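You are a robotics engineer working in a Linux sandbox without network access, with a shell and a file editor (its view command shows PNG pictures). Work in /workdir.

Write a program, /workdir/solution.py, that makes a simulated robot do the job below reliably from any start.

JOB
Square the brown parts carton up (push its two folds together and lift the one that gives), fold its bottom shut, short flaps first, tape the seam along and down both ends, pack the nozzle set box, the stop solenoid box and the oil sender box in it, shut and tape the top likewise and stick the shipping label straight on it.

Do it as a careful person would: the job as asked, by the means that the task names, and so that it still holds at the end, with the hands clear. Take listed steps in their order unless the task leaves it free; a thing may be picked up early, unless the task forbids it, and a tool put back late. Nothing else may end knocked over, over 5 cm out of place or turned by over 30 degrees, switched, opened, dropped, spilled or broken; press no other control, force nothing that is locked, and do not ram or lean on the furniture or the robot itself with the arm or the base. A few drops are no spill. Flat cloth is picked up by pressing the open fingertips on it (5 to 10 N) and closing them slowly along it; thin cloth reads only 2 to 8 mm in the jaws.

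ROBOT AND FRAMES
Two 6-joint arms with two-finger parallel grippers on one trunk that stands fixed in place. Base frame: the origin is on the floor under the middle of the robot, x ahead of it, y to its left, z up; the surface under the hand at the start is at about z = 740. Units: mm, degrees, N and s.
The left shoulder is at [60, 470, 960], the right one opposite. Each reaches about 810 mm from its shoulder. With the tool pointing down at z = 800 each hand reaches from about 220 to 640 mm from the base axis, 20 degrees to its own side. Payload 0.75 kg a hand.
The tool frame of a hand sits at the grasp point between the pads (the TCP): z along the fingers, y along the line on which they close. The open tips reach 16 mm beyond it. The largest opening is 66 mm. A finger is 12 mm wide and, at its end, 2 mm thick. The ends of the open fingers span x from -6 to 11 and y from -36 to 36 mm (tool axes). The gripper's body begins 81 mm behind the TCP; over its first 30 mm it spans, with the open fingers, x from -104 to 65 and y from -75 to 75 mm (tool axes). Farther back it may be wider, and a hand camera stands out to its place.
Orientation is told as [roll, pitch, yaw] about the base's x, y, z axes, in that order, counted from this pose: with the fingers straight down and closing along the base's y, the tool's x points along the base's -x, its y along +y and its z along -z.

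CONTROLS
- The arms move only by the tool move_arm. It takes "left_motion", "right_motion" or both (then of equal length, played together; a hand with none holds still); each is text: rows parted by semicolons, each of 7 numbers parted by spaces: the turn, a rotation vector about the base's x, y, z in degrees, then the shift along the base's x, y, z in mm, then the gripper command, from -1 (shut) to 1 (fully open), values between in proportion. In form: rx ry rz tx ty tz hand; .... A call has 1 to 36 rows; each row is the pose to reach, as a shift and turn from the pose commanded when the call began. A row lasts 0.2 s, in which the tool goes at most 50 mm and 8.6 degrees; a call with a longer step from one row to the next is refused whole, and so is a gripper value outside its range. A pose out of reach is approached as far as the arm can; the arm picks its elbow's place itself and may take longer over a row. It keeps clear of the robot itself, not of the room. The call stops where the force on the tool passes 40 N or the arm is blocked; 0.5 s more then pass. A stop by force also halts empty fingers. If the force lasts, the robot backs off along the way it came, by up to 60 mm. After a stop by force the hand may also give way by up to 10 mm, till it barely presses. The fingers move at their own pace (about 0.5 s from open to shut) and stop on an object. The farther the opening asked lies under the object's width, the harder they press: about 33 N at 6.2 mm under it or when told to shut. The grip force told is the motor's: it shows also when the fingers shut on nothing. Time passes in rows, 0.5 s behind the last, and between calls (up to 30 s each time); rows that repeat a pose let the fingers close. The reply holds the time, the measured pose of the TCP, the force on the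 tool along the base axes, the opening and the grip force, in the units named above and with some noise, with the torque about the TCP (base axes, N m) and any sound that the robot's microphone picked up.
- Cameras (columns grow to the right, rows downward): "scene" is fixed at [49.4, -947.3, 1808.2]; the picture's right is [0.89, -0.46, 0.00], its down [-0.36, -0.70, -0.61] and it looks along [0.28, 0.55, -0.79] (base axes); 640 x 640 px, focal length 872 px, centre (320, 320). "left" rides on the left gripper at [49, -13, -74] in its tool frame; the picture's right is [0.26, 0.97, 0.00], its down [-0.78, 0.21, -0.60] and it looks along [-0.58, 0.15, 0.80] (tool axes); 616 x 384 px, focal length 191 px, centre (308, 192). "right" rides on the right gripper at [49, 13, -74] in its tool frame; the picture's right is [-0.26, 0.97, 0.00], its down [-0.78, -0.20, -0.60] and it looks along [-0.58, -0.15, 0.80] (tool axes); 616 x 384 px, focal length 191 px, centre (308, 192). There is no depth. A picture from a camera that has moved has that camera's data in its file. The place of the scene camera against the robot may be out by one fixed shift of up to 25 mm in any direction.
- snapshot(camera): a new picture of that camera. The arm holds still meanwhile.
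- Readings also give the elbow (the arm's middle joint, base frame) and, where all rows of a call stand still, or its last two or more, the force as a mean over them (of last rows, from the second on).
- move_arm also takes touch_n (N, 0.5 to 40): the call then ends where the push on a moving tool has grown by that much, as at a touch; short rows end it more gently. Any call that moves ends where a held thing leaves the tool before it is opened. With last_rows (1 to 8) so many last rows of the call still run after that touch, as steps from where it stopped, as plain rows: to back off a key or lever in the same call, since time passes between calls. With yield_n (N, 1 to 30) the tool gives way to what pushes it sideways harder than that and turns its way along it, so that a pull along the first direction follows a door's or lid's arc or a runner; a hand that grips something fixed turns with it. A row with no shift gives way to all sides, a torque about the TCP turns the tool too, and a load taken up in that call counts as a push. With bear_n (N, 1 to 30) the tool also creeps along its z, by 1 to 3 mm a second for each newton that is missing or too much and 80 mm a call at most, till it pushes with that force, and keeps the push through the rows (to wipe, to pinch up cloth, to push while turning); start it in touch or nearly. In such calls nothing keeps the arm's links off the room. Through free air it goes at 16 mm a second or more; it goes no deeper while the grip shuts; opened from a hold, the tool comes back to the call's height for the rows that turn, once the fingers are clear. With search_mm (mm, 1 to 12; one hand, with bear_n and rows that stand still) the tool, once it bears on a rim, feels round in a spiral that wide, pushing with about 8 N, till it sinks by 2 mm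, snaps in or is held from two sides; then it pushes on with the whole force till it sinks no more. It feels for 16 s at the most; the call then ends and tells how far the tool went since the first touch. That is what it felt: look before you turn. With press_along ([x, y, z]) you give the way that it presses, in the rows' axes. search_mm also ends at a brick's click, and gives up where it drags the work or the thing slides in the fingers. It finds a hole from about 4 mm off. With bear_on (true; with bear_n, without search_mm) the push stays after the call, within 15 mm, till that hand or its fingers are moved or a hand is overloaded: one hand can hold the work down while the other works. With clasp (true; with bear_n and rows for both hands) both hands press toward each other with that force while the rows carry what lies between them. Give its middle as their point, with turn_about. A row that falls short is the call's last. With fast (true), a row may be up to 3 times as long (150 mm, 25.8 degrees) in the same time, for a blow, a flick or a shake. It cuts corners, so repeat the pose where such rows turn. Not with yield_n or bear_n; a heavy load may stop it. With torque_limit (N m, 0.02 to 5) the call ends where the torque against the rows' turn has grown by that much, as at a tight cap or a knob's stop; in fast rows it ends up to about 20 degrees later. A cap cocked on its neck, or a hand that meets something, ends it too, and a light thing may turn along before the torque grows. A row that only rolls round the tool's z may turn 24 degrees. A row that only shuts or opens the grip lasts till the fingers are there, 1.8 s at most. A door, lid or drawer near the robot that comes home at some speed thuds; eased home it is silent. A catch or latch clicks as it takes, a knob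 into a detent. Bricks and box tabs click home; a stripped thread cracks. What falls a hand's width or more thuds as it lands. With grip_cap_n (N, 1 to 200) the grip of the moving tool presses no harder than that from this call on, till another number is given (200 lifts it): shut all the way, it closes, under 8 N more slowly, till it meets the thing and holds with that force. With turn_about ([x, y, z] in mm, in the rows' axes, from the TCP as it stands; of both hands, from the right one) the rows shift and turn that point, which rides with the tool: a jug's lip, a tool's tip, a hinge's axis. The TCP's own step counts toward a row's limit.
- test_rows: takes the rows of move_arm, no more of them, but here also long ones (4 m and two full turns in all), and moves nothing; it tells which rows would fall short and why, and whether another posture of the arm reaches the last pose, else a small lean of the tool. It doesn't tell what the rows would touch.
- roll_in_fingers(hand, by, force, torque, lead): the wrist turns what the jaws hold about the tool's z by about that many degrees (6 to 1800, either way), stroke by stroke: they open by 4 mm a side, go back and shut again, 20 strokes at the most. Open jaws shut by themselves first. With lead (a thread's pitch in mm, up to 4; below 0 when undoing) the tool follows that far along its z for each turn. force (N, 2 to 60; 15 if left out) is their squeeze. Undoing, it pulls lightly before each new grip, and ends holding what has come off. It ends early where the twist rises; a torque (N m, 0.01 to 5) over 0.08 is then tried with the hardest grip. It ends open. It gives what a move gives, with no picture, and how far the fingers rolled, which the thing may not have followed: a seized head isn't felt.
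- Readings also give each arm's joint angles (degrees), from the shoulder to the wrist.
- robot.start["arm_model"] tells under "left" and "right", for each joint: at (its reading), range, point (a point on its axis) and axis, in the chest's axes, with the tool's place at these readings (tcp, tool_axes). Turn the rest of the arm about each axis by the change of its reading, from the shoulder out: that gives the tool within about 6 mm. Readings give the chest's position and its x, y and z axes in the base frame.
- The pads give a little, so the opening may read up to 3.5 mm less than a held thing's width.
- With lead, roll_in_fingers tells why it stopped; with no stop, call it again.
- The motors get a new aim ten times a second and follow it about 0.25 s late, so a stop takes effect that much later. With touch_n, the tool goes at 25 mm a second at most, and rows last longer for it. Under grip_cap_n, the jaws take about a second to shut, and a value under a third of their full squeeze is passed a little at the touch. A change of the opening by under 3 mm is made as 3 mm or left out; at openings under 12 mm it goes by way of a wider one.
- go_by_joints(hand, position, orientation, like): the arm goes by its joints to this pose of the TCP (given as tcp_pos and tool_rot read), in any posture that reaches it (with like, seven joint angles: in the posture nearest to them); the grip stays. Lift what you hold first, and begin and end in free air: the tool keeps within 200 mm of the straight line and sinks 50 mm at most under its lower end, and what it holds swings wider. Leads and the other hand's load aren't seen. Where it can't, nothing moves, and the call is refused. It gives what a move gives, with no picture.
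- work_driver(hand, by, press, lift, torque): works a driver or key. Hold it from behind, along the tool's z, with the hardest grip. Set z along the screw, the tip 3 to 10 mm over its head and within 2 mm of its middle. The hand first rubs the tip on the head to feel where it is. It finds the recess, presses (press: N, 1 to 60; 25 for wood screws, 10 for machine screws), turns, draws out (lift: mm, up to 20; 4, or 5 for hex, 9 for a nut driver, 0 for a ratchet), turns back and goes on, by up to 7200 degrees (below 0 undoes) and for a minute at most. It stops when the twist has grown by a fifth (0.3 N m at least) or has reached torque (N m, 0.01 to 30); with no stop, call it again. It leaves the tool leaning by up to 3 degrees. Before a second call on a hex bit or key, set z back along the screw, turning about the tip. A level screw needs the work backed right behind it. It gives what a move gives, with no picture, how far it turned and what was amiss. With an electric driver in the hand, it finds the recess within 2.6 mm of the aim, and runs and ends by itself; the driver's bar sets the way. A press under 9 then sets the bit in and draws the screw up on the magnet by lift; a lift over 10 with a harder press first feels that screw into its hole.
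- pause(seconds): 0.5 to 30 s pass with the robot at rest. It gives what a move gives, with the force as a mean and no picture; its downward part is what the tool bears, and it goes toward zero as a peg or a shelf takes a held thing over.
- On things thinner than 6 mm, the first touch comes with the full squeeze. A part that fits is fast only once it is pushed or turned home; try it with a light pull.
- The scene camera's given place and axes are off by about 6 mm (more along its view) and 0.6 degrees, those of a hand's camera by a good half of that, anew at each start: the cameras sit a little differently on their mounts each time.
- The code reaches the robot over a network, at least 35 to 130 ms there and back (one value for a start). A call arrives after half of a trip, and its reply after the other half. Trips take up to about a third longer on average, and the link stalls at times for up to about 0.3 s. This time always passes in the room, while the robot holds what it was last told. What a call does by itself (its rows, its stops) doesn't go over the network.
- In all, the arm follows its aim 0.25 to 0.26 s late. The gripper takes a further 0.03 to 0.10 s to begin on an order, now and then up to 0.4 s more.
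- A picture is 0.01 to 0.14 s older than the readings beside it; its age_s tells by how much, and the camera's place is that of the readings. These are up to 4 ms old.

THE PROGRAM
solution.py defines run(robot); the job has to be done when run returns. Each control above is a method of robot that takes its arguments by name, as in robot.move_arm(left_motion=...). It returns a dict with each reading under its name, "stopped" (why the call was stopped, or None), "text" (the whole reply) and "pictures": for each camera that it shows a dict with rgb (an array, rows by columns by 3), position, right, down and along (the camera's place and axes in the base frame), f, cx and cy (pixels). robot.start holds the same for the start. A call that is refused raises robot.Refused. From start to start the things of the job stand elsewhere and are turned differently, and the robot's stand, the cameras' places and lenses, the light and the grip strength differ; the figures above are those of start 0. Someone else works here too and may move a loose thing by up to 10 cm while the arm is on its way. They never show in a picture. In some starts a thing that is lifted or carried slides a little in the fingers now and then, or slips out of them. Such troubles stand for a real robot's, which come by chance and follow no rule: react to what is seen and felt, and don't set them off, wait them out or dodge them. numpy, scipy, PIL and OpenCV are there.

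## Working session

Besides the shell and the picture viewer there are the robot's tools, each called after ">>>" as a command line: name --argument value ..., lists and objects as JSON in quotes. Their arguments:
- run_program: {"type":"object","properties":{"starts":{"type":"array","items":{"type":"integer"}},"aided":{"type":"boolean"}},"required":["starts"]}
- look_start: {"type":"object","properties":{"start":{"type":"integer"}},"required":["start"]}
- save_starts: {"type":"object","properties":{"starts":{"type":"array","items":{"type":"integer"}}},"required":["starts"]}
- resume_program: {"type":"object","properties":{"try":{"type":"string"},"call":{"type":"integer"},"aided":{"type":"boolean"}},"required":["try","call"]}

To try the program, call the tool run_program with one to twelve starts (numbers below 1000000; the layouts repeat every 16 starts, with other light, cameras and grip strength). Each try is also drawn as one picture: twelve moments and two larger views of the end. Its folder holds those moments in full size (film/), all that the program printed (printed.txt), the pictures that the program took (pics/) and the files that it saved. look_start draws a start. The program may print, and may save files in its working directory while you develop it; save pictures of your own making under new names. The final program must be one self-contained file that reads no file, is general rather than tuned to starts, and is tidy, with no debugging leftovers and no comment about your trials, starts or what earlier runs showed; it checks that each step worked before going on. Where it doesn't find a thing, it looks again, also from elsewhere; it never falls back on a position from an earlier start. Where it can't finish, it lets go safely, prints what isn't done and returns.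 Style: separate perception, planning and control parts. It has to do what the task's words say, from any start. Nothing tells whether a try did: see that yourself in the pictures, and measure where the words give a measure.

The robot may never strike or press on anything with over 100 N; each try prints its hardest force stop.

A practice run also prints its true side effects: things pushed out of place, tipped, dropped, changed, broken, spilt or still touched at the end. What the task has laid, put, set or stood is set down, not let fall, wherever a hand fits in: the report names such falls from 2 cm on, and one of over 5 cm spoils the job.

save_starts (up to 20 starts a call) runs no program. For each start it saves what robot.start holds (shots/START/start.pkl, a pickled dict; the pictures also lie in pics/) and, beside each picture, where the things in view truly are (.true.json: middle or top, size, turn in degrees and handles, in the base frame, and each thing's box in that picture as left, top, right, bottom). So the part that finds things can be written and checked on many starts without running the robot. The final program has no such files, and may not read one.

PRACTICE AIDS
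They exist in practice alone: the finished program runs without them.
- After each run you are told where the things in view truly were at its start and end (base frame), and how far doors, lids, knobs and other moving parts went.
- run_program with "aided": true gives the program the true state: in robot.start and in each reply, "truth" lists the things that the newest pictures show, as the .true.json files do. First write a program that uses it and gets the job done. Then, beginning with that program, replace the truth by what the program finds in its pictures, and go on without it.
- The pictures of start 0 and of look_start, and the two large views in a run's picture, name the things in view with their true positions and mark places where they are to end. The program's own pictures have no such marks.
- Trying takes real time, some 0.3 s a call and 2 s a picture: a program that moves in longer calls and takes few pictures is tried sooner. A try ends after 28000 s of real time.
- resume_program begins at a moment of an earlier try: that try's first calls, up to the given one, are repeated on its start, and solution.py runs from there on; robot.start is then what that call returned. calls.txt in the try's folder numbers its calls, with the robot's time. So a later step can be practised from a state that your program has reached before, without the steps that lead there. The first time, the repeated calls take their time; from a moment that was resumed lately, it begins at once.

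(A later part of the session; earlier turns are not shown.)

```bash
cd /workdir && cat src/geo.py | sed -n 1,155p; grep -n "gun\|GUN" src/things.py src/see.py
```

```text
import collections
import contextlib
import functools
import itertools
import math
import re

import cv2
import numpy as np
from scipy.optimize import least_squares
from scipy.spatial.transform import Rotation

# ======================================================================================
# Geometry
# ======================================================================================

X, Y, Z = np.eye(3)
TOOL_DOWN = np.diag([-1.0, 1.0, -1.0])


def vec(*values):
    return np.array(values, float)


def norm(v):
    return float(np.linalg.norm(v))


def unit(v):
    return np.asarray(v, float) / norm(v)


def sin(degrees):
    return math.sin(math.radians(degrees))


def cos(degrees):
    return math.cos(math.radians(degrees))


def heading(v):
    return math.degrees(math.atan2(v[1], v[0]))


def wrap(angle, period=360.0):
    return (angle + period / 2) % period - period / 2


def near(a, b, distance, degrees):
    """Whether two poses (x, y, heading) are that close."""
    return norm(vec(*a[:2]) - b[:2]) < distance and abs(wrap(a[2] - b[2])) <= degrees


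def from_rotvec(w):
    return cv2.Rodrigues(np.radians(w))[0]


def rotvec(R):
    return Rotation.from_matrix(R).as_rotvec(degrees=True)


def turn(axis, degrees):
    return from_rotvec(unit(axis) * degrees)


def from_rpy(rpy):
    return Rotation.from_euler("xyz", rpy, degrees=True).as_matrix() @ TOOL_DOWN


def tool_axes(fingers, closing):
    """The tool's orientation with its z along `fingers` and its y as near as can be to `closing`."""
    z = unit(fingers)
    y = unit(closing - np.dot(closing, z) * z)
    return np.column_stack([np.cross(y, z), y, z])


class Frame:
    """A level frame: an origin and a heading."""

    def __init__(self, origin, yaw):
        self.origin, self.yaw = np.array(origin, float), yaw
        self.R = turn(Z, yaw)
        self.x, self.y = self.R[:, 0], self.R[:, 1]

    def at(self, x, y, z=0.0):
        return self.origin + self.R @ vec(x, y, z)

    def place(self, points):
        return self.origin + points @ self.R.T

    def local(self, points):
        return (points - self.origin) @ self.R


# ======================================================================================
# Arm model (poses are those of the point between the fingertips)
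# ======================================================================================

HANDS = ("left", "right")
SHOULDER = {"left": vec(60, 470, 960), "right": vec(60, -470, 960)}
MIRROR = {"left": -1, "right": 1}
UPPER_ARM, FOREARM, ELBOW_BEND = 305.9, 300.0, 11.31
TIP = 16.0
WRIST_TO_TIP = 199.8 + TIP
JOINT_RANGE = np.array([[-175, 175], [-104, 70], [2, 178], [-175, 175], [-105, 126], [-175, 175]], float)
FULL_OPENING = 66.0


def reach_left(hand, p, R):
    """How much farther the wrist could go from the shoulder."""
    return UPPER_ARM + FOREARM - norm(p - WRIST_TO_TIP * R[:, 2] - SHOULDER[hand])


def inverse_kinematics(hand, p, R, flipped=False):
    def corner(a, b, opposite):
        return math.acos(max(-1.0, min(1.0, (a * a + b * b - opposite * opposite) / (2 * a * b))))

    w = p - WRIST_TO_TIP * R[:, 2] - SHOULDER[hand]
    q1 = math.atan2(w[1], w[0])
    bend = math.radians(ELBOW_BEND)
    q2 = math.atan2(math.hypot(w[0], w[1]), w[2]) - corner(UPPER_ARM, norm(w), FOREARM) - bend
    q3 = math.pi - corner(UPPER_ARM, FOREARM, norm(w)) + bend
    M = (turn(Z, math.degrees(q1)) @ turn(Y, math.degrees(q2 + q3))).T @ R
    s, m = -1 if flipped else 1, MIRROR[hand]
    q4 = math.atan2(s * M[1, 2], s * M[0, 2])
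    q5 = s * math.acos(max(-1.0, min(1.0, M[2, 2])))
    q6 = math.atan2(s * M[2, 1], -s * M[2, 0])
    return np.degrees([m * q1, q2, q3, m * q4, q5, m * q6])


def easy_joints(hand, p, R):
    """Of the wrist's two ways to a pose, the one in which the forearm is twisted less."""
    q = inverse_kinematics(hand, p, R)
    return q if -125 < q[3] < (125 if q[4] < 45 else 150) else inverse_kinematics(hand, p, R, True)


def nearest_joints(hand, p, R, near):
    options = [near + wrap(inverse_kinematics(hand, p, R, flipped) - near) for flipped in (False, True)]
    return min(options, key=lambda q: np.abs(q - near).sum())


def forward_kinematics(hand, q):
    m = MIRROR[hand]
    R = turn(Z, m * q[0]) @ turn(Y, q[1])
    elbow = SHOULDER[hand] + R @ vec(sin(ELBOW_BEND), 0, cos(ELBOW_BEND)) * UPPER_ARM
    R = R @ turn(Y, q[2])
    wrist = elbow + R[:, 2] * FOREARM
    R = R @ turn(Z, m * q[3]) @ turn(Y, q[4]) @ turn(Z, m * q[5])
    return wrist + R[:, 2] * WRIST_TO_TIP, R


def joint_give(q):
    """Per joint: how far it sags off its command, and how far friction lets it trail (degrees)."""
    lever = abs(UPPER_ARM * sin(q[1] + ELBOW_BEND) + FOREARM * sin(q[1] + q[2])) / 400
    return vec(0, 1.15 * lever, 0.4, 0, -0.13, 0), vec(0.22, 0.35 + 0.7 * lever, 0.55, 0.25, 0.3, 0.27)
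src/things.py:11:CARTON, GUN, LABEL = "carton", "tape gun", "label"
src/things.py:14:GUN_LEVEL, GUN_ROLLER, GUN_ROLL, GUN_GRIP = 769.0, vec(141.5, -52, 0), vec(37, 7, 0), vec(-40, -17.5, 0)
src/things.py:15:GUN_HANDLE_WIDTH = 24.0
src/things.py:81:GUN_PARTS = [("blue", block((-153, -23), (-30, -5), (-15, 15))),
src/things.py:82:             ("card", rod(GUN_ROLL - 24 * Z, GUN_ROLL + 24 * Z, 54.5, 20)),
src/things.py:85:GUN_PLATE = np.array([(x, y, z) for x, y in ((-39, -34), (142, -52), (147, -45), (70, 26), (-39, 22)) for z in (-29, -26)], float)
src/things.py:88:def gun_model(v):
src/things.py:89:    return on_table(GUN_PARTS, *v, GUN_LEVEL)
src/things.py:92:def upturned_gun_model(v):
src/things.py:95:    return on_table([(colour, placed(solid, 0, over)) for colour, solid in GUN_PARTS + [(None, GUN_PLATE)]], *v, GUN_LEVEL - 2)
src/things.py:98:def gun_in_hand(slip):
src/things.py:99:    """The gun's origin and axes in the tool's frame. It hangs with its handle against the camera's stalk."""
src/things.py:101:    return slip[:3] - axes @ GUN_GRIP - TIP * Z, axes
src/things.py:104:def held_gun_model(slip):
src/things.py:105:    return [(colour, placed(solid, *gun_in_hand(slip))) for colour, solid in GUN_PARTS + [(None, GUN_PLATE)]]
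src/see.py:338:def find_gun(pictures, area=WORKTOP):
src/see.py:339:    patches = [("blue", GUN_LEVEL, 0.4, (-148, -28), (-28, -7)), ("blue", GUN_LEVEL + 26, 0.3, (14, 60), (-16, 30)),
src/see.py:340:               ("card", GUN_LEVEL + 12, 0.4, (-15, 89), (-45, 59))]
src/see.py:342:    return sure(Fit(gun_model, pose, (30, 30, 15), pictures)) if score > 0.45 else None
src/see.py:345:def find_upturned_gun(pictures, area=WORKTOP):
src/see.py:346:    patches = [("blue", GUN_LEVEL, 0.5, (-148, -50), (7, 28)), ("card", GUN_LEVEL, 0.5, (0, 80), (-58, -30))]
src/see.py:348:    return sure(Fit(upturned_gun_model, pose, (30, 30, 15), pictures)) if score > 0.45 else None
src/see.py:377:def find_held_gun(pictures):
src/see.py:378:    """How far the gun is off its usual seat. The pictures are relative to the hand."""
src/see.py:379:    fit = Fit(held_gun_model, np.zeros(6), (5, 5, 5, 2, 5, 3), pictures, (16, 12, 8, 5, 4, 3, 3))
src/see.py:422:FINDERS = {CARTON: find_flat_carton, GUN: find_gun, LABEL: find_label,
src/see.py:424:MODELS = {CARTON: flat_carton, GUN: gun_model, LABEL: label_model(LABEL_LEVEL),
```

```bash
cd /workdir && grep -n "^def \|^class \|^# [A-Z]" src/plan.py
```

```text
4:# Planning: reach and room
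11:def facing(bearing, pitch=0.0):
16:def within_reach(hand, p, R, spare=25.0):
21:def lifted(pose, by):
25:def raised(hand, pose, level):
33:def strain(hand, pose):
41:def hand_points(pose):
46:class Obstacle(Frame):
65:def obstacles_of(name, pose):
77:def room_of(poses, *names):
81:def crowding(points, room, margin=15.0):
85:def cheapest(options, *costs):
96:def product(*ranges):
100:def on_bench(pose, z=TABLE):
105:# Planning: looking
108:def viewpoint(hand, target, bearing, pitch, distance):
115:# For each hand: the target's x and y, the bearing, the pitch and the distance.
127:def survey_poses(variant=0):
132:def side_views(target, variant=0, skew=0.0):
140:# Planning: squaring the carton
146:def fold_stop(carton, u, z, tilt=20.0):
152:def astride_fold(carton, tilt):
156:def fold_lifter(carton, angle, squeeze, z, tilt=25.0):
163:def top_presser(carton, angle, press):
169:def tube_grip(carton, depth, rise=0.0, pitch=0.0, opening=FULL_OPENING):
174:def wall_grip(pose, lift, opening=0.0):
179:def upturning_way(tube, goal):
184:def squaring_poses(carton):
194:def flat_way(start, end, count):
202:def sliding_stroke(start, end, room):
226:def squaring_space(start, end):
232:def in_the_way(name, pose, space, margin=10.0):
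236:def squaring_place(poses):
251:# Planning: moving the boxes
258:def box_grip(name, pose, hold, back=0.0, lift=0.0, opening=FULL_OPENING):
266:def box_points(name, pose, lift=0.0):
270:def grip_cost(name, pose, hold, room):
279:def holds_for(name, pose, room, hand):
292:def carrying_places(name, start, end, hold):
300:def plan_carry(name, start, room, spot_cost):
324:def carrying_way(name, start, end, hold, room):
335:def parking_cost(name, space, room):
344:# Planning: flaps. `mouth` is the frame on top of the walls, its x along the seam and away from the robot.
347:def end_folder(mouth, hand, inside, height, opening):
354:def side_folder(mouth, hand, inside, height, tilt=22.0, opening=50.0):
360:def seam_holder(mouth, along, height):
365:def edge_holder(mouth, aside, height, tilt=55.0):
371:# Planning: the tape gun
374:# Ways for the roller: along the seam, above the carton's top, and the gun's lean. They run through the card, since
381:def over_far_edge(berth):
387:def cutting_way(along, height):
392:def gun_grip(pose, back=0.0, lift=0.0, opening=50.0):
397:def handy(pose):
410:def gun_parking(pose, space):
416:class HeldGun:
444:def gun_showings(mouth):
451:def tape_views(mouth):
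459:# Planning: turning the carton over, and packing it
462:def clasper(bench, hand, along, height, gap, turned):
470:def end_grip(bench, depth, rise=0.0, pitch=0.0, opening=0.0):
476:def upright_grip(pose, lift, opening=0.0):
481:def righting_way(bench, goal):
486:# The boxes lie side by side across the carton. For each: how far along it, and how far the hand leans to get there.
491:def packing_hold(name, pose, room):
498:def in_carton(name, mouth, hold, lift, opening=0.0):
506:def inside_view(mouth):
510:def standing_obstacle(pose):
515:# Planning: the label
522:def label_grip(pose, level, hold, back=0.0, opening=0.0):
528:def label_hold(pose):
539:def label_place(mouth):
544:def held_label_views(mouth):
550:def corrected(place, seen):
556:def label_rest(hold):
561:def label_presser(mouth, along, height, opening):
566:# Planning: where the standing carton is worked on
573:def taping_place(poses):
579:def packing_place(poses):
590:def work_space(taping, packing):
```

```bash
cd /workdir && sed -n 1,138p src/plan.py; sed -n 368,457p src/plan.py; sed -n 564,593p src/plan.py
```

```text
# ======================================================================================
# Planning: reach and room
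# ======================================================================================

HAND_POINTS = filled(HAND_BODY)
FINGER_POINTS = filled(finger_wedges(0, root=31)[:1])


def facing(bearing, pitch=0.0):
    """The tool pointing down, pitched forward along a bearing."""
    return turn(Z, bearing) @ turn(Y, -pitch) @ TOOL_DOWN


def within_reach(hand, p, R, spare=25.0):
    short = spare - reach_left(hand, p, R)
    return p + max(short, 0) * unit(SHOULDER[hand] + WRIST_TO_TIP * R[:, 2] - p)


def lifted(pose, by):
    return (pose[0] + by * Z, *pose[1:])


def raised(hand, pose, level):
    """The pose brought up to a level, and in towards the shoulder if it would be out of reach there."""
    p, R = vec(*pose[0][:2], max(level, pose[0][2])), pose[1]
    wrist = p - WRIST_TO_TIP * R[:, 2] - SHOULDER[hand]
    spare = math.sqrt((UPPER_ARM + FOREARM - 15) ** 2 - wrist[2] ** 2) - norm(wrist[:2])
    return (p + min(spare, 0) * unit(wrist * (1, 1, 0)), *pose[1:])


def strain(hand, pose):
    """Zero for a pose that the arm takes with ease; grows towards and beyond its limits."""
    q = easy_joints(hand, *pose[:2])
    beyond = np.maximum(JOINT_RANGE[:, 0] + 12 - q, q - JOINT_RANGE[:, 1] + 12).clip(0).sum()
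    reach = reach_left(hand, *pose[:2])
    return max(0.0, 25 - reach, 25 - 3 * reach) + 2 * beyond + max(0.0, 15 - abs(q[4]))


def hand_points(pose):
    finger = FINGER_POINTS + Y * pose[2] / 2
    return placed(np.vstack([HAND_POINTS, finger, finger * (1, -1, 1)]), *pose[:2])


class Obstacle(Frame):
    """An upright block that stands on the table, widened all round by a radius."""

    def __init__(self, pose, xs, ys, top, radius=0.0):
        super().__init__((*pose[:2], 0), pose[2])
        self.low, self.high, self.top, self.radius = vec(xs[0], ys[0]), vec(xs[1], ys[1]), top, radius

    def distance(self, points):
        local = self.local(points)
        aside = np.maximum(self.low - local[:, :2], local[:, :2] - self.high)
        aside = np.hypot(*aside.clip(0).T) + aside.max(axis=1).clip(None, 0) - self.radius
        above = local[:, 2] - self.top
        return float((np.hypot(aside.clip(0), above.clip(0)) + np.maximum(aside, above).clip(None, 0)).min())


ROBOT_STAND = Obstacle((0, 0, 0), (-300, 180), (-900, 900), 820)
BACK_OF_BENCH = Obstacle((0, 0, 0), (690, 1500), (-900, 900), 1100)


def obstacles_of(name, pose):
    if name in BOXES:
        _, length, width, height = BOXES[name]
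        return [Obstacle(pose, (-length / 2, length / 2), (-width / 2, width / 2), TABLE + height)]
    if name == GUN:
        return [Obstacle(pose, (-153, -15), (-32, -3), 786), Obstacle(pose, (37, 37), (7, 7), 797, 55),
                Obstacle(pose, (70, 142), (-52, -30), 797, 14)]
    if name == LABEL:
        return [Obstacle(pose, (-27, 93), (-59, 59), 820), Obstacle(pose, (-51, 0), (-32, 32), 820)]
    return [Obstacle(pose, (-99, 241), (-122, 122), TABLE + 12)]


def room_of(poses, *names):
    return [ROBOT_STAND, BACK_OF_BENCH] + [part for name in names for part in obstacles_of(name, poses[name])]


def crowding(points, room, margin=15.0):
    return sum(max(0.0, margin - obstacle.distance(points)) for obstacle in room)


def cheapest(options, *costs):
    """The option with the least sum of costs, and that sum. Later costs are reckoned only where they may matter."""
    best = None, np.inf
    for total, option in sorted(((costs[0](option), option) for option in options), key=lambda pair: pair[0]):
        for cost in costs[1:]:
            total += cost(option) if total < best[1] else 0
        if total < best[1]:
            best = option, total
    return best


def product(*ranges):
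    return list(itertools.product(*ranges))


def on_bench(pose, z=TABLE):
    return Frame((*pose[:2], z), pose[2])


# ======================================================================================
# Planning: looking
# ======================================================================================

def viewpoint(hand, target, bearing, pitch, distance):
    """A pose from which the hand's camera sees the target clear of the fingers."""
    R = facing(bearing, pitch)
    p = vec(*target) - R @ (vec(49, 0, -90) + distance * vec(-sin(13), 0, cos(13)))
    return within_reach(hand, p, R), R, FULL_OPENING


# For each hand: the target's x and y, the bearing, the pitch and the distance.
SURVEY = [((330, 200, 0, 0, 440), (330, -330, 0, 0, 440)),
          ((540, 150, 0, 18, 470), (520, -380, 0, 15, 450)),
          ((400, 100, 45, 10, 400), (420, -380, -50, 10, 400)),
          ((430, 20, -45, 15, 420), (420, -170, 45, 15, 420)),
          ((400, -30, -90, 20, 420), (400, -220, 90, 20, 400)),
          ((420, -100, -75, 42, 520), (420, -120, 70, 40, 500))]


REST = {"left": (vec(300, 330, 1010), TOOL_DOWN, FULL_OPENING), "right": (vec(300, -400, 1010), TOOL_DOWN, FULL_OPENING)}


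def survey_poses(variant=0):
    return [{hand: viewpoint(hand, (x + 25 * variant, y, TABLE), bearing, pitch, distance + 30 * variant)
             for hand, (x, y, bearing, pitch, distance) in zip(HANDS, pair)} for pair in SURVEY]


def side_views(target, variant=0, skew=0.0):
    """Both hands look at a target from their own sides, the right one from further ahead by `skew`."""
    bearing, pitch, distance = ((65, 30, 400), (40, 30, 400), (85, 42, 430))[variant % 3]
    bearings = dict(left=-bearing, right=min(115, bearing + skew))
    return {hand: viewpoint(hand, target - MIRROR[hand] * 30 * Y, bearings[hand], pitch, distance) for hand in HANDS}




# ======================================================================================
# Planning: the tape gun
# ======================================================================================

# Ways for the roller: along the seam, above the carton's top, and the gun's lean. They run through the card, since
# the gun is springy in the hand. The press is eased before an edge, or the roller would jump and cut the tape.
ALONG_NEAR_HALF = (32, -8, -50), (15, -8, -50), (-5, -16, -50), (-30, -20, -50), (-92, -19, -50)
ROUND_NEAR_EDGE = (-108, -7, -50), (-119, 3, -52), (-126, 2, -56)
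NEAR_WALL, NEAR_LEAN, WRIST_TWIST = -117, -58, 9


def over_far_edge(berth):
    """Off the far wall and down on to the top, passing the edge wider by `berth`."""
    top, landing = 22 + berth / 2, 92 - berth / 2
    return (100 + berth, 5, 10), (100 + berth, top, 5), (landing + 2, top - 2, 0), (landing, -3, 0), (landing - 27, -3, 0)


def cutting_way(along, height):
    """From the end of the strip: the gun tilts on to its blade and leaves the wall."""
    return (along, height - 3, -44), (along - 4, height - 9, -32), (along - 41, height - 21, -24)


def gun_grip(pose, back=0.0, lift=0.0, opening=50.0):
    R = facing(pose[2], 34)
    return on_bench(pose, GUN_LEVEL + lift).place(GUN_GRIP) + (TIP - back) * R[:, 2], R, opening


def handy(pose):
    """The gun's pose, turned about its handle just enough that the wrist never straightens on the way down to it."""
    def turned(angle):
        about = Frame(on_bench(pose).place(GUN_GRIP), pose[2] + angle)
        return vec(*about.place(-GUN_GRIP)[:2], about.yaw)

    def awkwardness(angle):
        joints = np.abs([inverse_kinematics("right", *gun_grip(turned(angle), lift=lift)[:2]) for lift in range(-10, 121, 10)])
        return 10 * max(0.0, 7 - joints[:, 4].min()) + 3 * max(0.0, joints[:, 5].max() - 166)

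    return turned(cheapest(range(-16, 17, 2), abs, awkwardness)[0])


def gun_parking(pose, space):
    """The nearest place to the right at which the gun is out of the way."""
    spots = [pose - (0, shift, 0) for shift in range(40, 301, 20)]
    return next((spot for spot in spots if not in_the_way(GUN, spot, space, 35)), spots[-1])


class HeldGun:
    """Poses of the right hand that put the gun's roller somewhere."""

    def __init__(self, slip, aside=0.0):
        origin, self.axes = gun_in_hand(slip)
        self.roller, self.aside = origin + self.axes @ GUN_ROLLER, aside

    def hand_pose(self, roller, axes):
        R = axes @ self.axes.T
        return roller - R @ self.roller, R, 0

    def rolling(self, mouth, along, height, lean, swing=0.0):
        """The roller over the seam, the handle leaning away from the robot by `lean`.

        Leant the other way, the gun's weight twists the wrist and takes the roller to the right."""
        return self.hand_pose(mouth.at(along, self.aside + np.interp(lean, (-45, 0), (WRIST_TWIST, 0)), height),
                              turn(Z, mouth.yaw + swing) @ np.column_stack([-Z, X, -Y]) @ turn(Z, -lean))

    def through_straight_wrist(self, mouth, along, height):
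        """Poses that lean the gun towards the robot through the one pose at which the wrist can turn over."""
        def bend(v):
            q = inverse_kinematics("right", *self.rolling(mouth, along, height, *v)[:2])
            return q[4] * cos(q[3]), q[4] * sin(q[3])

        lean, swing = least_squares(bend, (-45, 0)).x
        return [self.rolling(mouth, along, height, lean + more, swing) for more in (15, 4, -4, -12)]


def gun_showings(mouth):
    """Poses in which the left camera sees the gun's face against the table, and then its edge along the seam."""
    gun = HeldGun(np.zeros(6))
    return [dict(right=gun.hand_pose(vec(616, -251, 864), turn(Z, 35)), left=viewpoint("left", (490, -260, 860), -70, 40, 420)),
            dict(right=gun.rolling(mouth, 95, 75, 0), left=viewpoint("left", mouth.at(105, 0, 130), mouth.yaw - 8, 50, 270))]


def tape_views(mouth):
    """Pairs of poses from which both ends of the carton and its seam are seen."""
    near_end, far_end = mouth.at(-HALF_LENGTH, 0, -40), mouth.at(HALF_LENGTH, 0, -40)
    return [dict(left=viewpoint("left", near_end, -60, 25, 370), right=viewpoint("right", far_end, 95, 35, 260)),
            dict(left=viewpoint("left", near_end, -20, 35, 260), right=viewpoint("right", far_end, 115, 40, 300))]



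# ======================================================================================
# Planning: where the standing carton is worked on
# ======================================================================================

STANDING_POINTS = filled([block((-106, 106), (-76, 76), (0, 50, 100))])
GUN_POINTS = filled([block((100, 160), (-32, 32), (35, 100)), block((160, 265), (-32, 32), (90, 150))])


def taping_place(poses):
    room = room_of(poses, GUN, LABEL)
    return vec(*cheapest(product(range(352, 363, 5), range(-84, -59, 8), (-20,)), lambda v: abs(v[0] - 362) + 0.2 * abs(v[1] + 68),
                         lambda v: crowding(on_bench(v).place(np.vstack([STANDING_POINTS, GUN_POINTS])), room, 18))[0])


def packing_place(poses):
    def reach(place):
        mouth = on_bench(place, UPRIGHT_TOP)
        packing = [in_carton(name, mouth, Hold("left", 0, 0, 0, BOXES[name][1] / 6), lift) for name in BOXES for lift in (0, 150)]
        return sum(strain("left", pose) for pose in packing) + strain("right", end_folder(mouth, "right", -16, 88, 6))

    room = room_of(poses, GUN, LABEL)
    return vec(*cheapest(product(range(322, 351, 7), range(-60, 11, 10), (-20, -10)), lambda v: 0.2 * abs(v[0] - 350) + 0.1 * v[1],
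                         reach, lambda v: 3 * crowding(on_bench(v).place(STANDING_POINTS), room, 25))[0])


def work_space(taping, packing):
    """Points over the part of the table that the carton and the hands around it take up."""
    return np.vstack([on_bench(taping).place(filled([block((-135, 165), (-200, 110), (0, 40))])),
                      on_bench(packing).place(filled([block((-125, 125), (-100, 165), (0, 40))]))])
```

```bash
cd /workdir && sed -n 76,106p src/things.py; sed -n 334,350p src/see.py; sed -n 375,382p src/see.py; sed -n 418,440p src/see.py; grep -n "def sure" -A4 src/see.py; cat dev/ed.py dev/mk.sh
```

```text
    colour, length, width, height = BOXES[name]
    parts = [(colour, block((-length / 2, length / 2), (-width / 2, width / 2), (0, height)))]
    return lambda v: on_table(parts, *v, TABLE)


GUN_PARTS = [("blue", block((-153, -23), (-30, -5), (-15, 15))),
             ("card", rod(GUN_ROLL - 24 * Z, GUN_ROLL + 24 * Z, 54.5, 20)),
             ("card", np.array([(x, y, z) for x, y in ((85, 31), (84, 30), (130, -57)) for z in (-24, 24)], float))]

GUN_PLATE = np.array([(x, y, z) for x, y in ((-39, -34), (142, -52), (147, -45), (70, 26), (-39, 22)) for z in (-29, -26)], float)


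def gun_model(v):
    return on_table(GUN_PARTS, *v, GUN_LEVEL)


def upturned_gun_model(v):
    """Fallen with its side plate on top, it rests on its roll and its handle."""
    over = turn(Y, -4) @ turn(X, 180)
    return on_table([(colour, placed(solid, 0, over)) for colour, solid in GUN_PARTS + [(None, GUN_PLATE)]], *v, GUN_LEVEL - 2)


def gun_in_hand(slip):
    """The gun's origin and axes in the tool's frame. It hangs with its handle against the camera's stalk."""
    axes = from_rotvec(slip[3:]) @ (turn(Y, -38) @ TOOL_DOWN).T
    return slip[:3] - axes @ GUN_GRIP - TIP * Z, axes


def held_gun_model(slip):
    return [(colour, placed(solid, *gun_in_hand(slip))) for colour, solid in GUN_PARTS + [(None, GUN_PLATE)]]

        return None
    return sure(best_fit(box_model(name), [pose + (0, 0, d) for d in (0, 45, 90, -45)], (30, 30, 45), pictures))


def find_gun(pictures, area=WORKTOP):
    patches = [("blue", GUN_LEVEL, 0.4, (-148, -28), (-28, -7)), ("blue", GUN_LEVEL + 26, 0.3, (14, 60), (-16, 30)),
               ("card", GUN_LEVEL + 12, 0.4, (-15, 89), (-45, 59))]
    pose, score = scan(pictures, patches, range(0, 360, 8), area)
    return sure(Fit(gun_model, pose, (30, 30, 15), pictures)) if score > 0.45 else None


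def find_upturned_gun(pictures, area=WORKTOP):
    patches = [("blue", GUN_LEVEL, 0.5, (-148, -50), (7, 28)), ("card", GUN_LEVEL, 0.5, (0, 80), (-58, -30))]
    pose, score = scan(pictures, patches, range(0, 360, 8), area)
    return sure(Fit(upturned_gun_model, pose, (30, 30, 15), pictures)) if score > 0.45 else None




def find_held_gun(pictures):
    """How far the gun is off its usual seat. The pictures are relative to the hand."""
    fit = Fit(held_gun_model, np.zeros(6), (5, 5, 5, 2, 5, 3), pictures, (16, 12, 8, 5, 4, 3, 3))
    return sure(fit, 0.45, 9)


    opening = mouth.place(level_grid((8 - HALF_LENGTH, HALF_LENGTH - 8), (8 - HALF_WIDTH, HALF_WIDTH - 8), 0))
    return max(map(area, pictures)) > 80


FINDERS = {CARTON: find_flat_carton, GUN: find_gun, LABEL: find_label,
           **{name: functools.partial(find_box, name) for name in BOXES}}
MODELS = {CARTON: flat_carton, GUN: gun_model, LABEL: label_model(LABEL_LEVEL),
          **{name: box_model(name) for name in BOXES}}


def find_everything(pictures):
    found = {name: finder(pictures) for name, finder in FINDERS.items()}
    return {name: pose for name, pose in found.items() if pose is not None}


# ======================================================================================
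# Perception: the cameras and their calibration
# ======================================================================================

JOINT_DOUBT = vec(1.0, 0.6, 0.6, 2.5, 1.5, 3.5)
MOUNT_DOUBT, SCENE_DOUBT = np.repeat((0.35, 1.0), 3), np.repeat((0.7, 15.0), 3)


302:def sure(fit, agreement=0.6, sigma=(4, 4, 5)):
303-    """The fitted parameters, or None unless the pictures bear them out and pin them down."""
304-    return fit.values if fit.agreement > agreement and (fit.sigma[:3] < sigma).all() else None
305-
306-
def sub(f,a,b,n=1):
    f='/workdir/src/%s.py'%f; s=open(f).read(); assert a in s,(f,a); open(f,'w').write(s.replace(a,b,n))
def cut(f,a,b,new):
    """replace from the start of a up to the start of b"""
    f='/workdir/src/%s.py'%f; s=open(f).read(); i=s.index(a); j=s.index(b,i+1); open(f,'w').write(s[:i]+new+s[j:])
#!/bin/bash
# build an experiment: stdin is appended to the libs
cd /workdir; cat src/geo.py src/things.py src/see.py src/plan.py src/ctl.py $(ls src/job.py 2>/dev/null) src/dev.py "$@" - > solution.py; python3 -m py_compile solution.py
```

```bash
cd /workdir && for d in $(ls -d runs/*_start* | sort -t/ -k2 -n | tail -75); do if [ -f $d/log.txt ] && grep -q "right hand doesn't hold" $d/log.txt; then echo $d; grep -B3 "right hand doesn't hold" $d/log.txt | cut -c1-170 | head -9; fi; done; ls runs/122_start47 | head -40; cat dev/fake.py | head -70
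```

```text
runs/100_start13
#37 glance oil left 552,271,0 err -5,14,0
#42 glance tape right 434,-330,350 err 3,11,0
  SND#49 ['heard: thud']
  MISHAP#51 the right hand doesn't hold what it should < lay_gun:1823 check_grip:1641
  MISHAP#51 the right hand doesn't hold what it should < lay_gun:1820 check_grip:1641
runs/100_start2
  SND#151 ['heard: rip']
#155 press r lag14 depth23 F11
  SND#156 ['heard: rip, snap']
  MISHAP#165 the right hand doesn't hold what it should < lay_gun:1823 check_grip:1641
  MISHAP#165 the right hand doesn't hold what it should < put_gun_down:2139 check_grip:1641
runs/100_start3
#131 press l lag10 depth10 F15
  MISHAP#135 a hand has run into something < tape_near_half:2128 roll:2101
  SND#142 ['heard: thud']
  MISHAP#144 the right hand doesn't hold what it should < lay_gun:1823 check_grip:1641
--
  IKWARN#207 right [ 18.  71.  18.  34.  78. -79.] 1
  STOP#208 None ['right hand out of reach, approached as far as the arm can: row 1 (row 1: joint 2 at its end (1 is at the shoulder); short by 5.0 mm and 0.0 degrees)']
  IKWARN#208 right [ 18.  66.  24.  35.  77. -80.] 4
  MISHAP#209 the right hand doesn't hold what it should < grab_gun:1813 check_grip:1641
runs/111_start28
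#54 locate stop 491,235,46 err 5,-7,0
#54 plan_carry oil 547,-45,93 to 400,0,90
#58 glance oil right 547,-47,93 err 3,-5,-0
  MISHAP#64 the right hand doesn't hold what it should < take_box:1826 check_grip:1688
runs/111_start31
  SND#211 ['heard: rip, rip, snap']
  STOP#221 stopped in row 8 (right hand): the held thing left the tool; the comma []
  SND#221 ['heard: thud']
  MISHAP#224 the right hand doesn't hold what it should < lay_gun:1880 check_grip:1688
  MISHAP#224 the right hand doesn't hold what it should < put_gun_down:2199 check_grip:1688
runs/122_start45
#381 locate tape 487,-543,-1 err 6,10,1
#385 glance tape right 487,-544,-1 err 6,9,1
  STOP#391 stopped in row 10 (right hand): the held thing left the tool; the comm []
  MISHAP#391 the right hand doesn't hold what it should < take_gun:2151 check_grip:1695
  MISHAP#391 the right hand doesn't hold what it should < lay_gun:1882 check_grip:1695
runs/122_start47
  SND#267 ['heard: rip, rip, snap']
  STOP#277 stopped in row 10 (right hand): the held thing left the tool; the comm []
  SND#277 ['heard: thud']
  MISHAP#280 the right hand doesn't hold what it should < lay_gun:1885 check_grip:1695
  MISHAP#280 the right hand doesn't hold what it should < put_gun_down:2205 check_grip:1695
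runs/129_start30
#193 locate tape 469,-550,18 err -0,2,1
#197 glance tape right 469,-550,17 err -0,2,-0
  STOP#203 stopped in row 8 (right hand): the held thing left the tool; the comma []
  MISHAP#204 the right hand doesn't hold what it should < take_gun:2151 check_grip:1695
  MISHAP#204 the right hand doesn't hold what it should < lay_gun:1882 check_grip:1695
calls.txt
ck0.pkl
ck1.pkl
ck10.pkl
ck11.pkl
ck12.pkl
ck13.pkl
ck14.pkl
ck2.pkl
ck3.pkl
ck4.pkl
ck5.pkl
ck6.pkl
ck7.pkl
ck8.pkl
ck9.pkl
film
film.png
log.txt
pics
printed.txt
shots.pkl
solution.py
"""Kinematic dry run of solution.py with perception stubbed: catches crashes and poses out of range."""
import sys,os,json,tempfile,numpy as np
os.chdir(tempfile.mkdtemp())
src=open('/workdir/solution.py').read(); G={'__name__':'solx'}; exec(compile(src,'solution.py','exec'),G); globals().update({k:v for k,v in G.items() if not k.startswith('__')})
LAY=json.load(open('/workdir/dev/lay.json'))
def lay(k):
    L=LAY[str(k)]; return {CARTON:vec(*L['carton']),GUN:vec(*L['blue tape gun']),LABEL:vec(*L['shipping label'])+(0,0,90),**{n:vec(*L[n]) for n in BOXES}}
class Fake:
    class Refused(Exception): pass
    def __init__(s):
        s.c={'left':(vec(354,17,1027),TOOL_DOWN),'right':(vec(435,-392,988),TOOL_DOWN)}; s.w={'left':66,'right':66}; s.t=0; s.q={h:inverse_kinematics(h,s.c[h][0]+16*s.c[h][1][:,2],s.c[h][1]) for h in HANDS}; s.a={h:s.q[h]+joint_give(s.q[h])[0] for h in HANDS}; s.start=s.rep()
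    def rep(s):
        r={'stopped':None,'text':'','t':round(s.t),'pictures':{}}
        for h in HANDS:
            q=s.a[h]; p,R=forward_kinematics(h,q)
            r.update({h+'_tcp_pos':p-16*R[:,2],h+'_tool_rot':Rotation.from_matrix(R@TOOL_DOWN).as_euler('xyz',degrees=True),h+'_ft_force':[0,0,0],h+'_gripper_width':s.w[h],h+'_joint angles':[*q[:2],0,*q[2:]]})
        return r
    def move_arm(s,left_motion=None,right_motion=None,**o):
        for h,m in (('left',left_motion),('right',right_motion)):
            if not m: continue
            rows=np.array([[float(x) for x in r.split()] for r in m.split(';')]); p0,R0=s.c[h]; assert len(rows)<=36
            for r in rows:
                s.c[h]=p0+r[3:6],from_rotvec(r[:3])@R0; s.q[h]=nearest_joints(h,s.c[h][0]+16*s.c[h][1][:,2],s.c[h][1],s.q[h])
                sag,tr=joint_give(s.q[h]); s.a[h]=np.clip(s.a[h],s.q[h]+sag-tr,s.q[h]+sag+tr)
            s.w[h]=(rows[-1,6]+1)*33
        s.t+=0.2*len(rows)+.5; return s.rep()
    def pause(s,seconds): return s.rep()
exec(open('/workdir/dev/stubs.py').read())
for k in [int(a) for a in sys.argv[1:]] or range(16):
    LAYOUT=k; G['_LOG']=open('log.txt','w'); G['_N'][0]=0; drive(Fake())
    L=open('log.txt').read().split('\n'); bad=[]; ck=''; open("/tmp/fake%d.log"%k,"w").write("\n".join(L))
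    for l in L:
        if l.startswith('=='): ck=l.split()[1]
        elif l.strip() and not l.startswith('#'): bad.append(ck+':'+re.sub(r' +',' ',l.strip()).replace('IKWARN',''))
    print(k,[l for l in L if l.startswith('==')][-1],'takes %d'%sum('take_box' in l for l in L),[l.split()[2] for l in L if 'label_hold' in l],*bad[:6],*['%s %s %d'%(*k,d) for k,d in ST.get('hit',{}).items()],sep=' | ')
```

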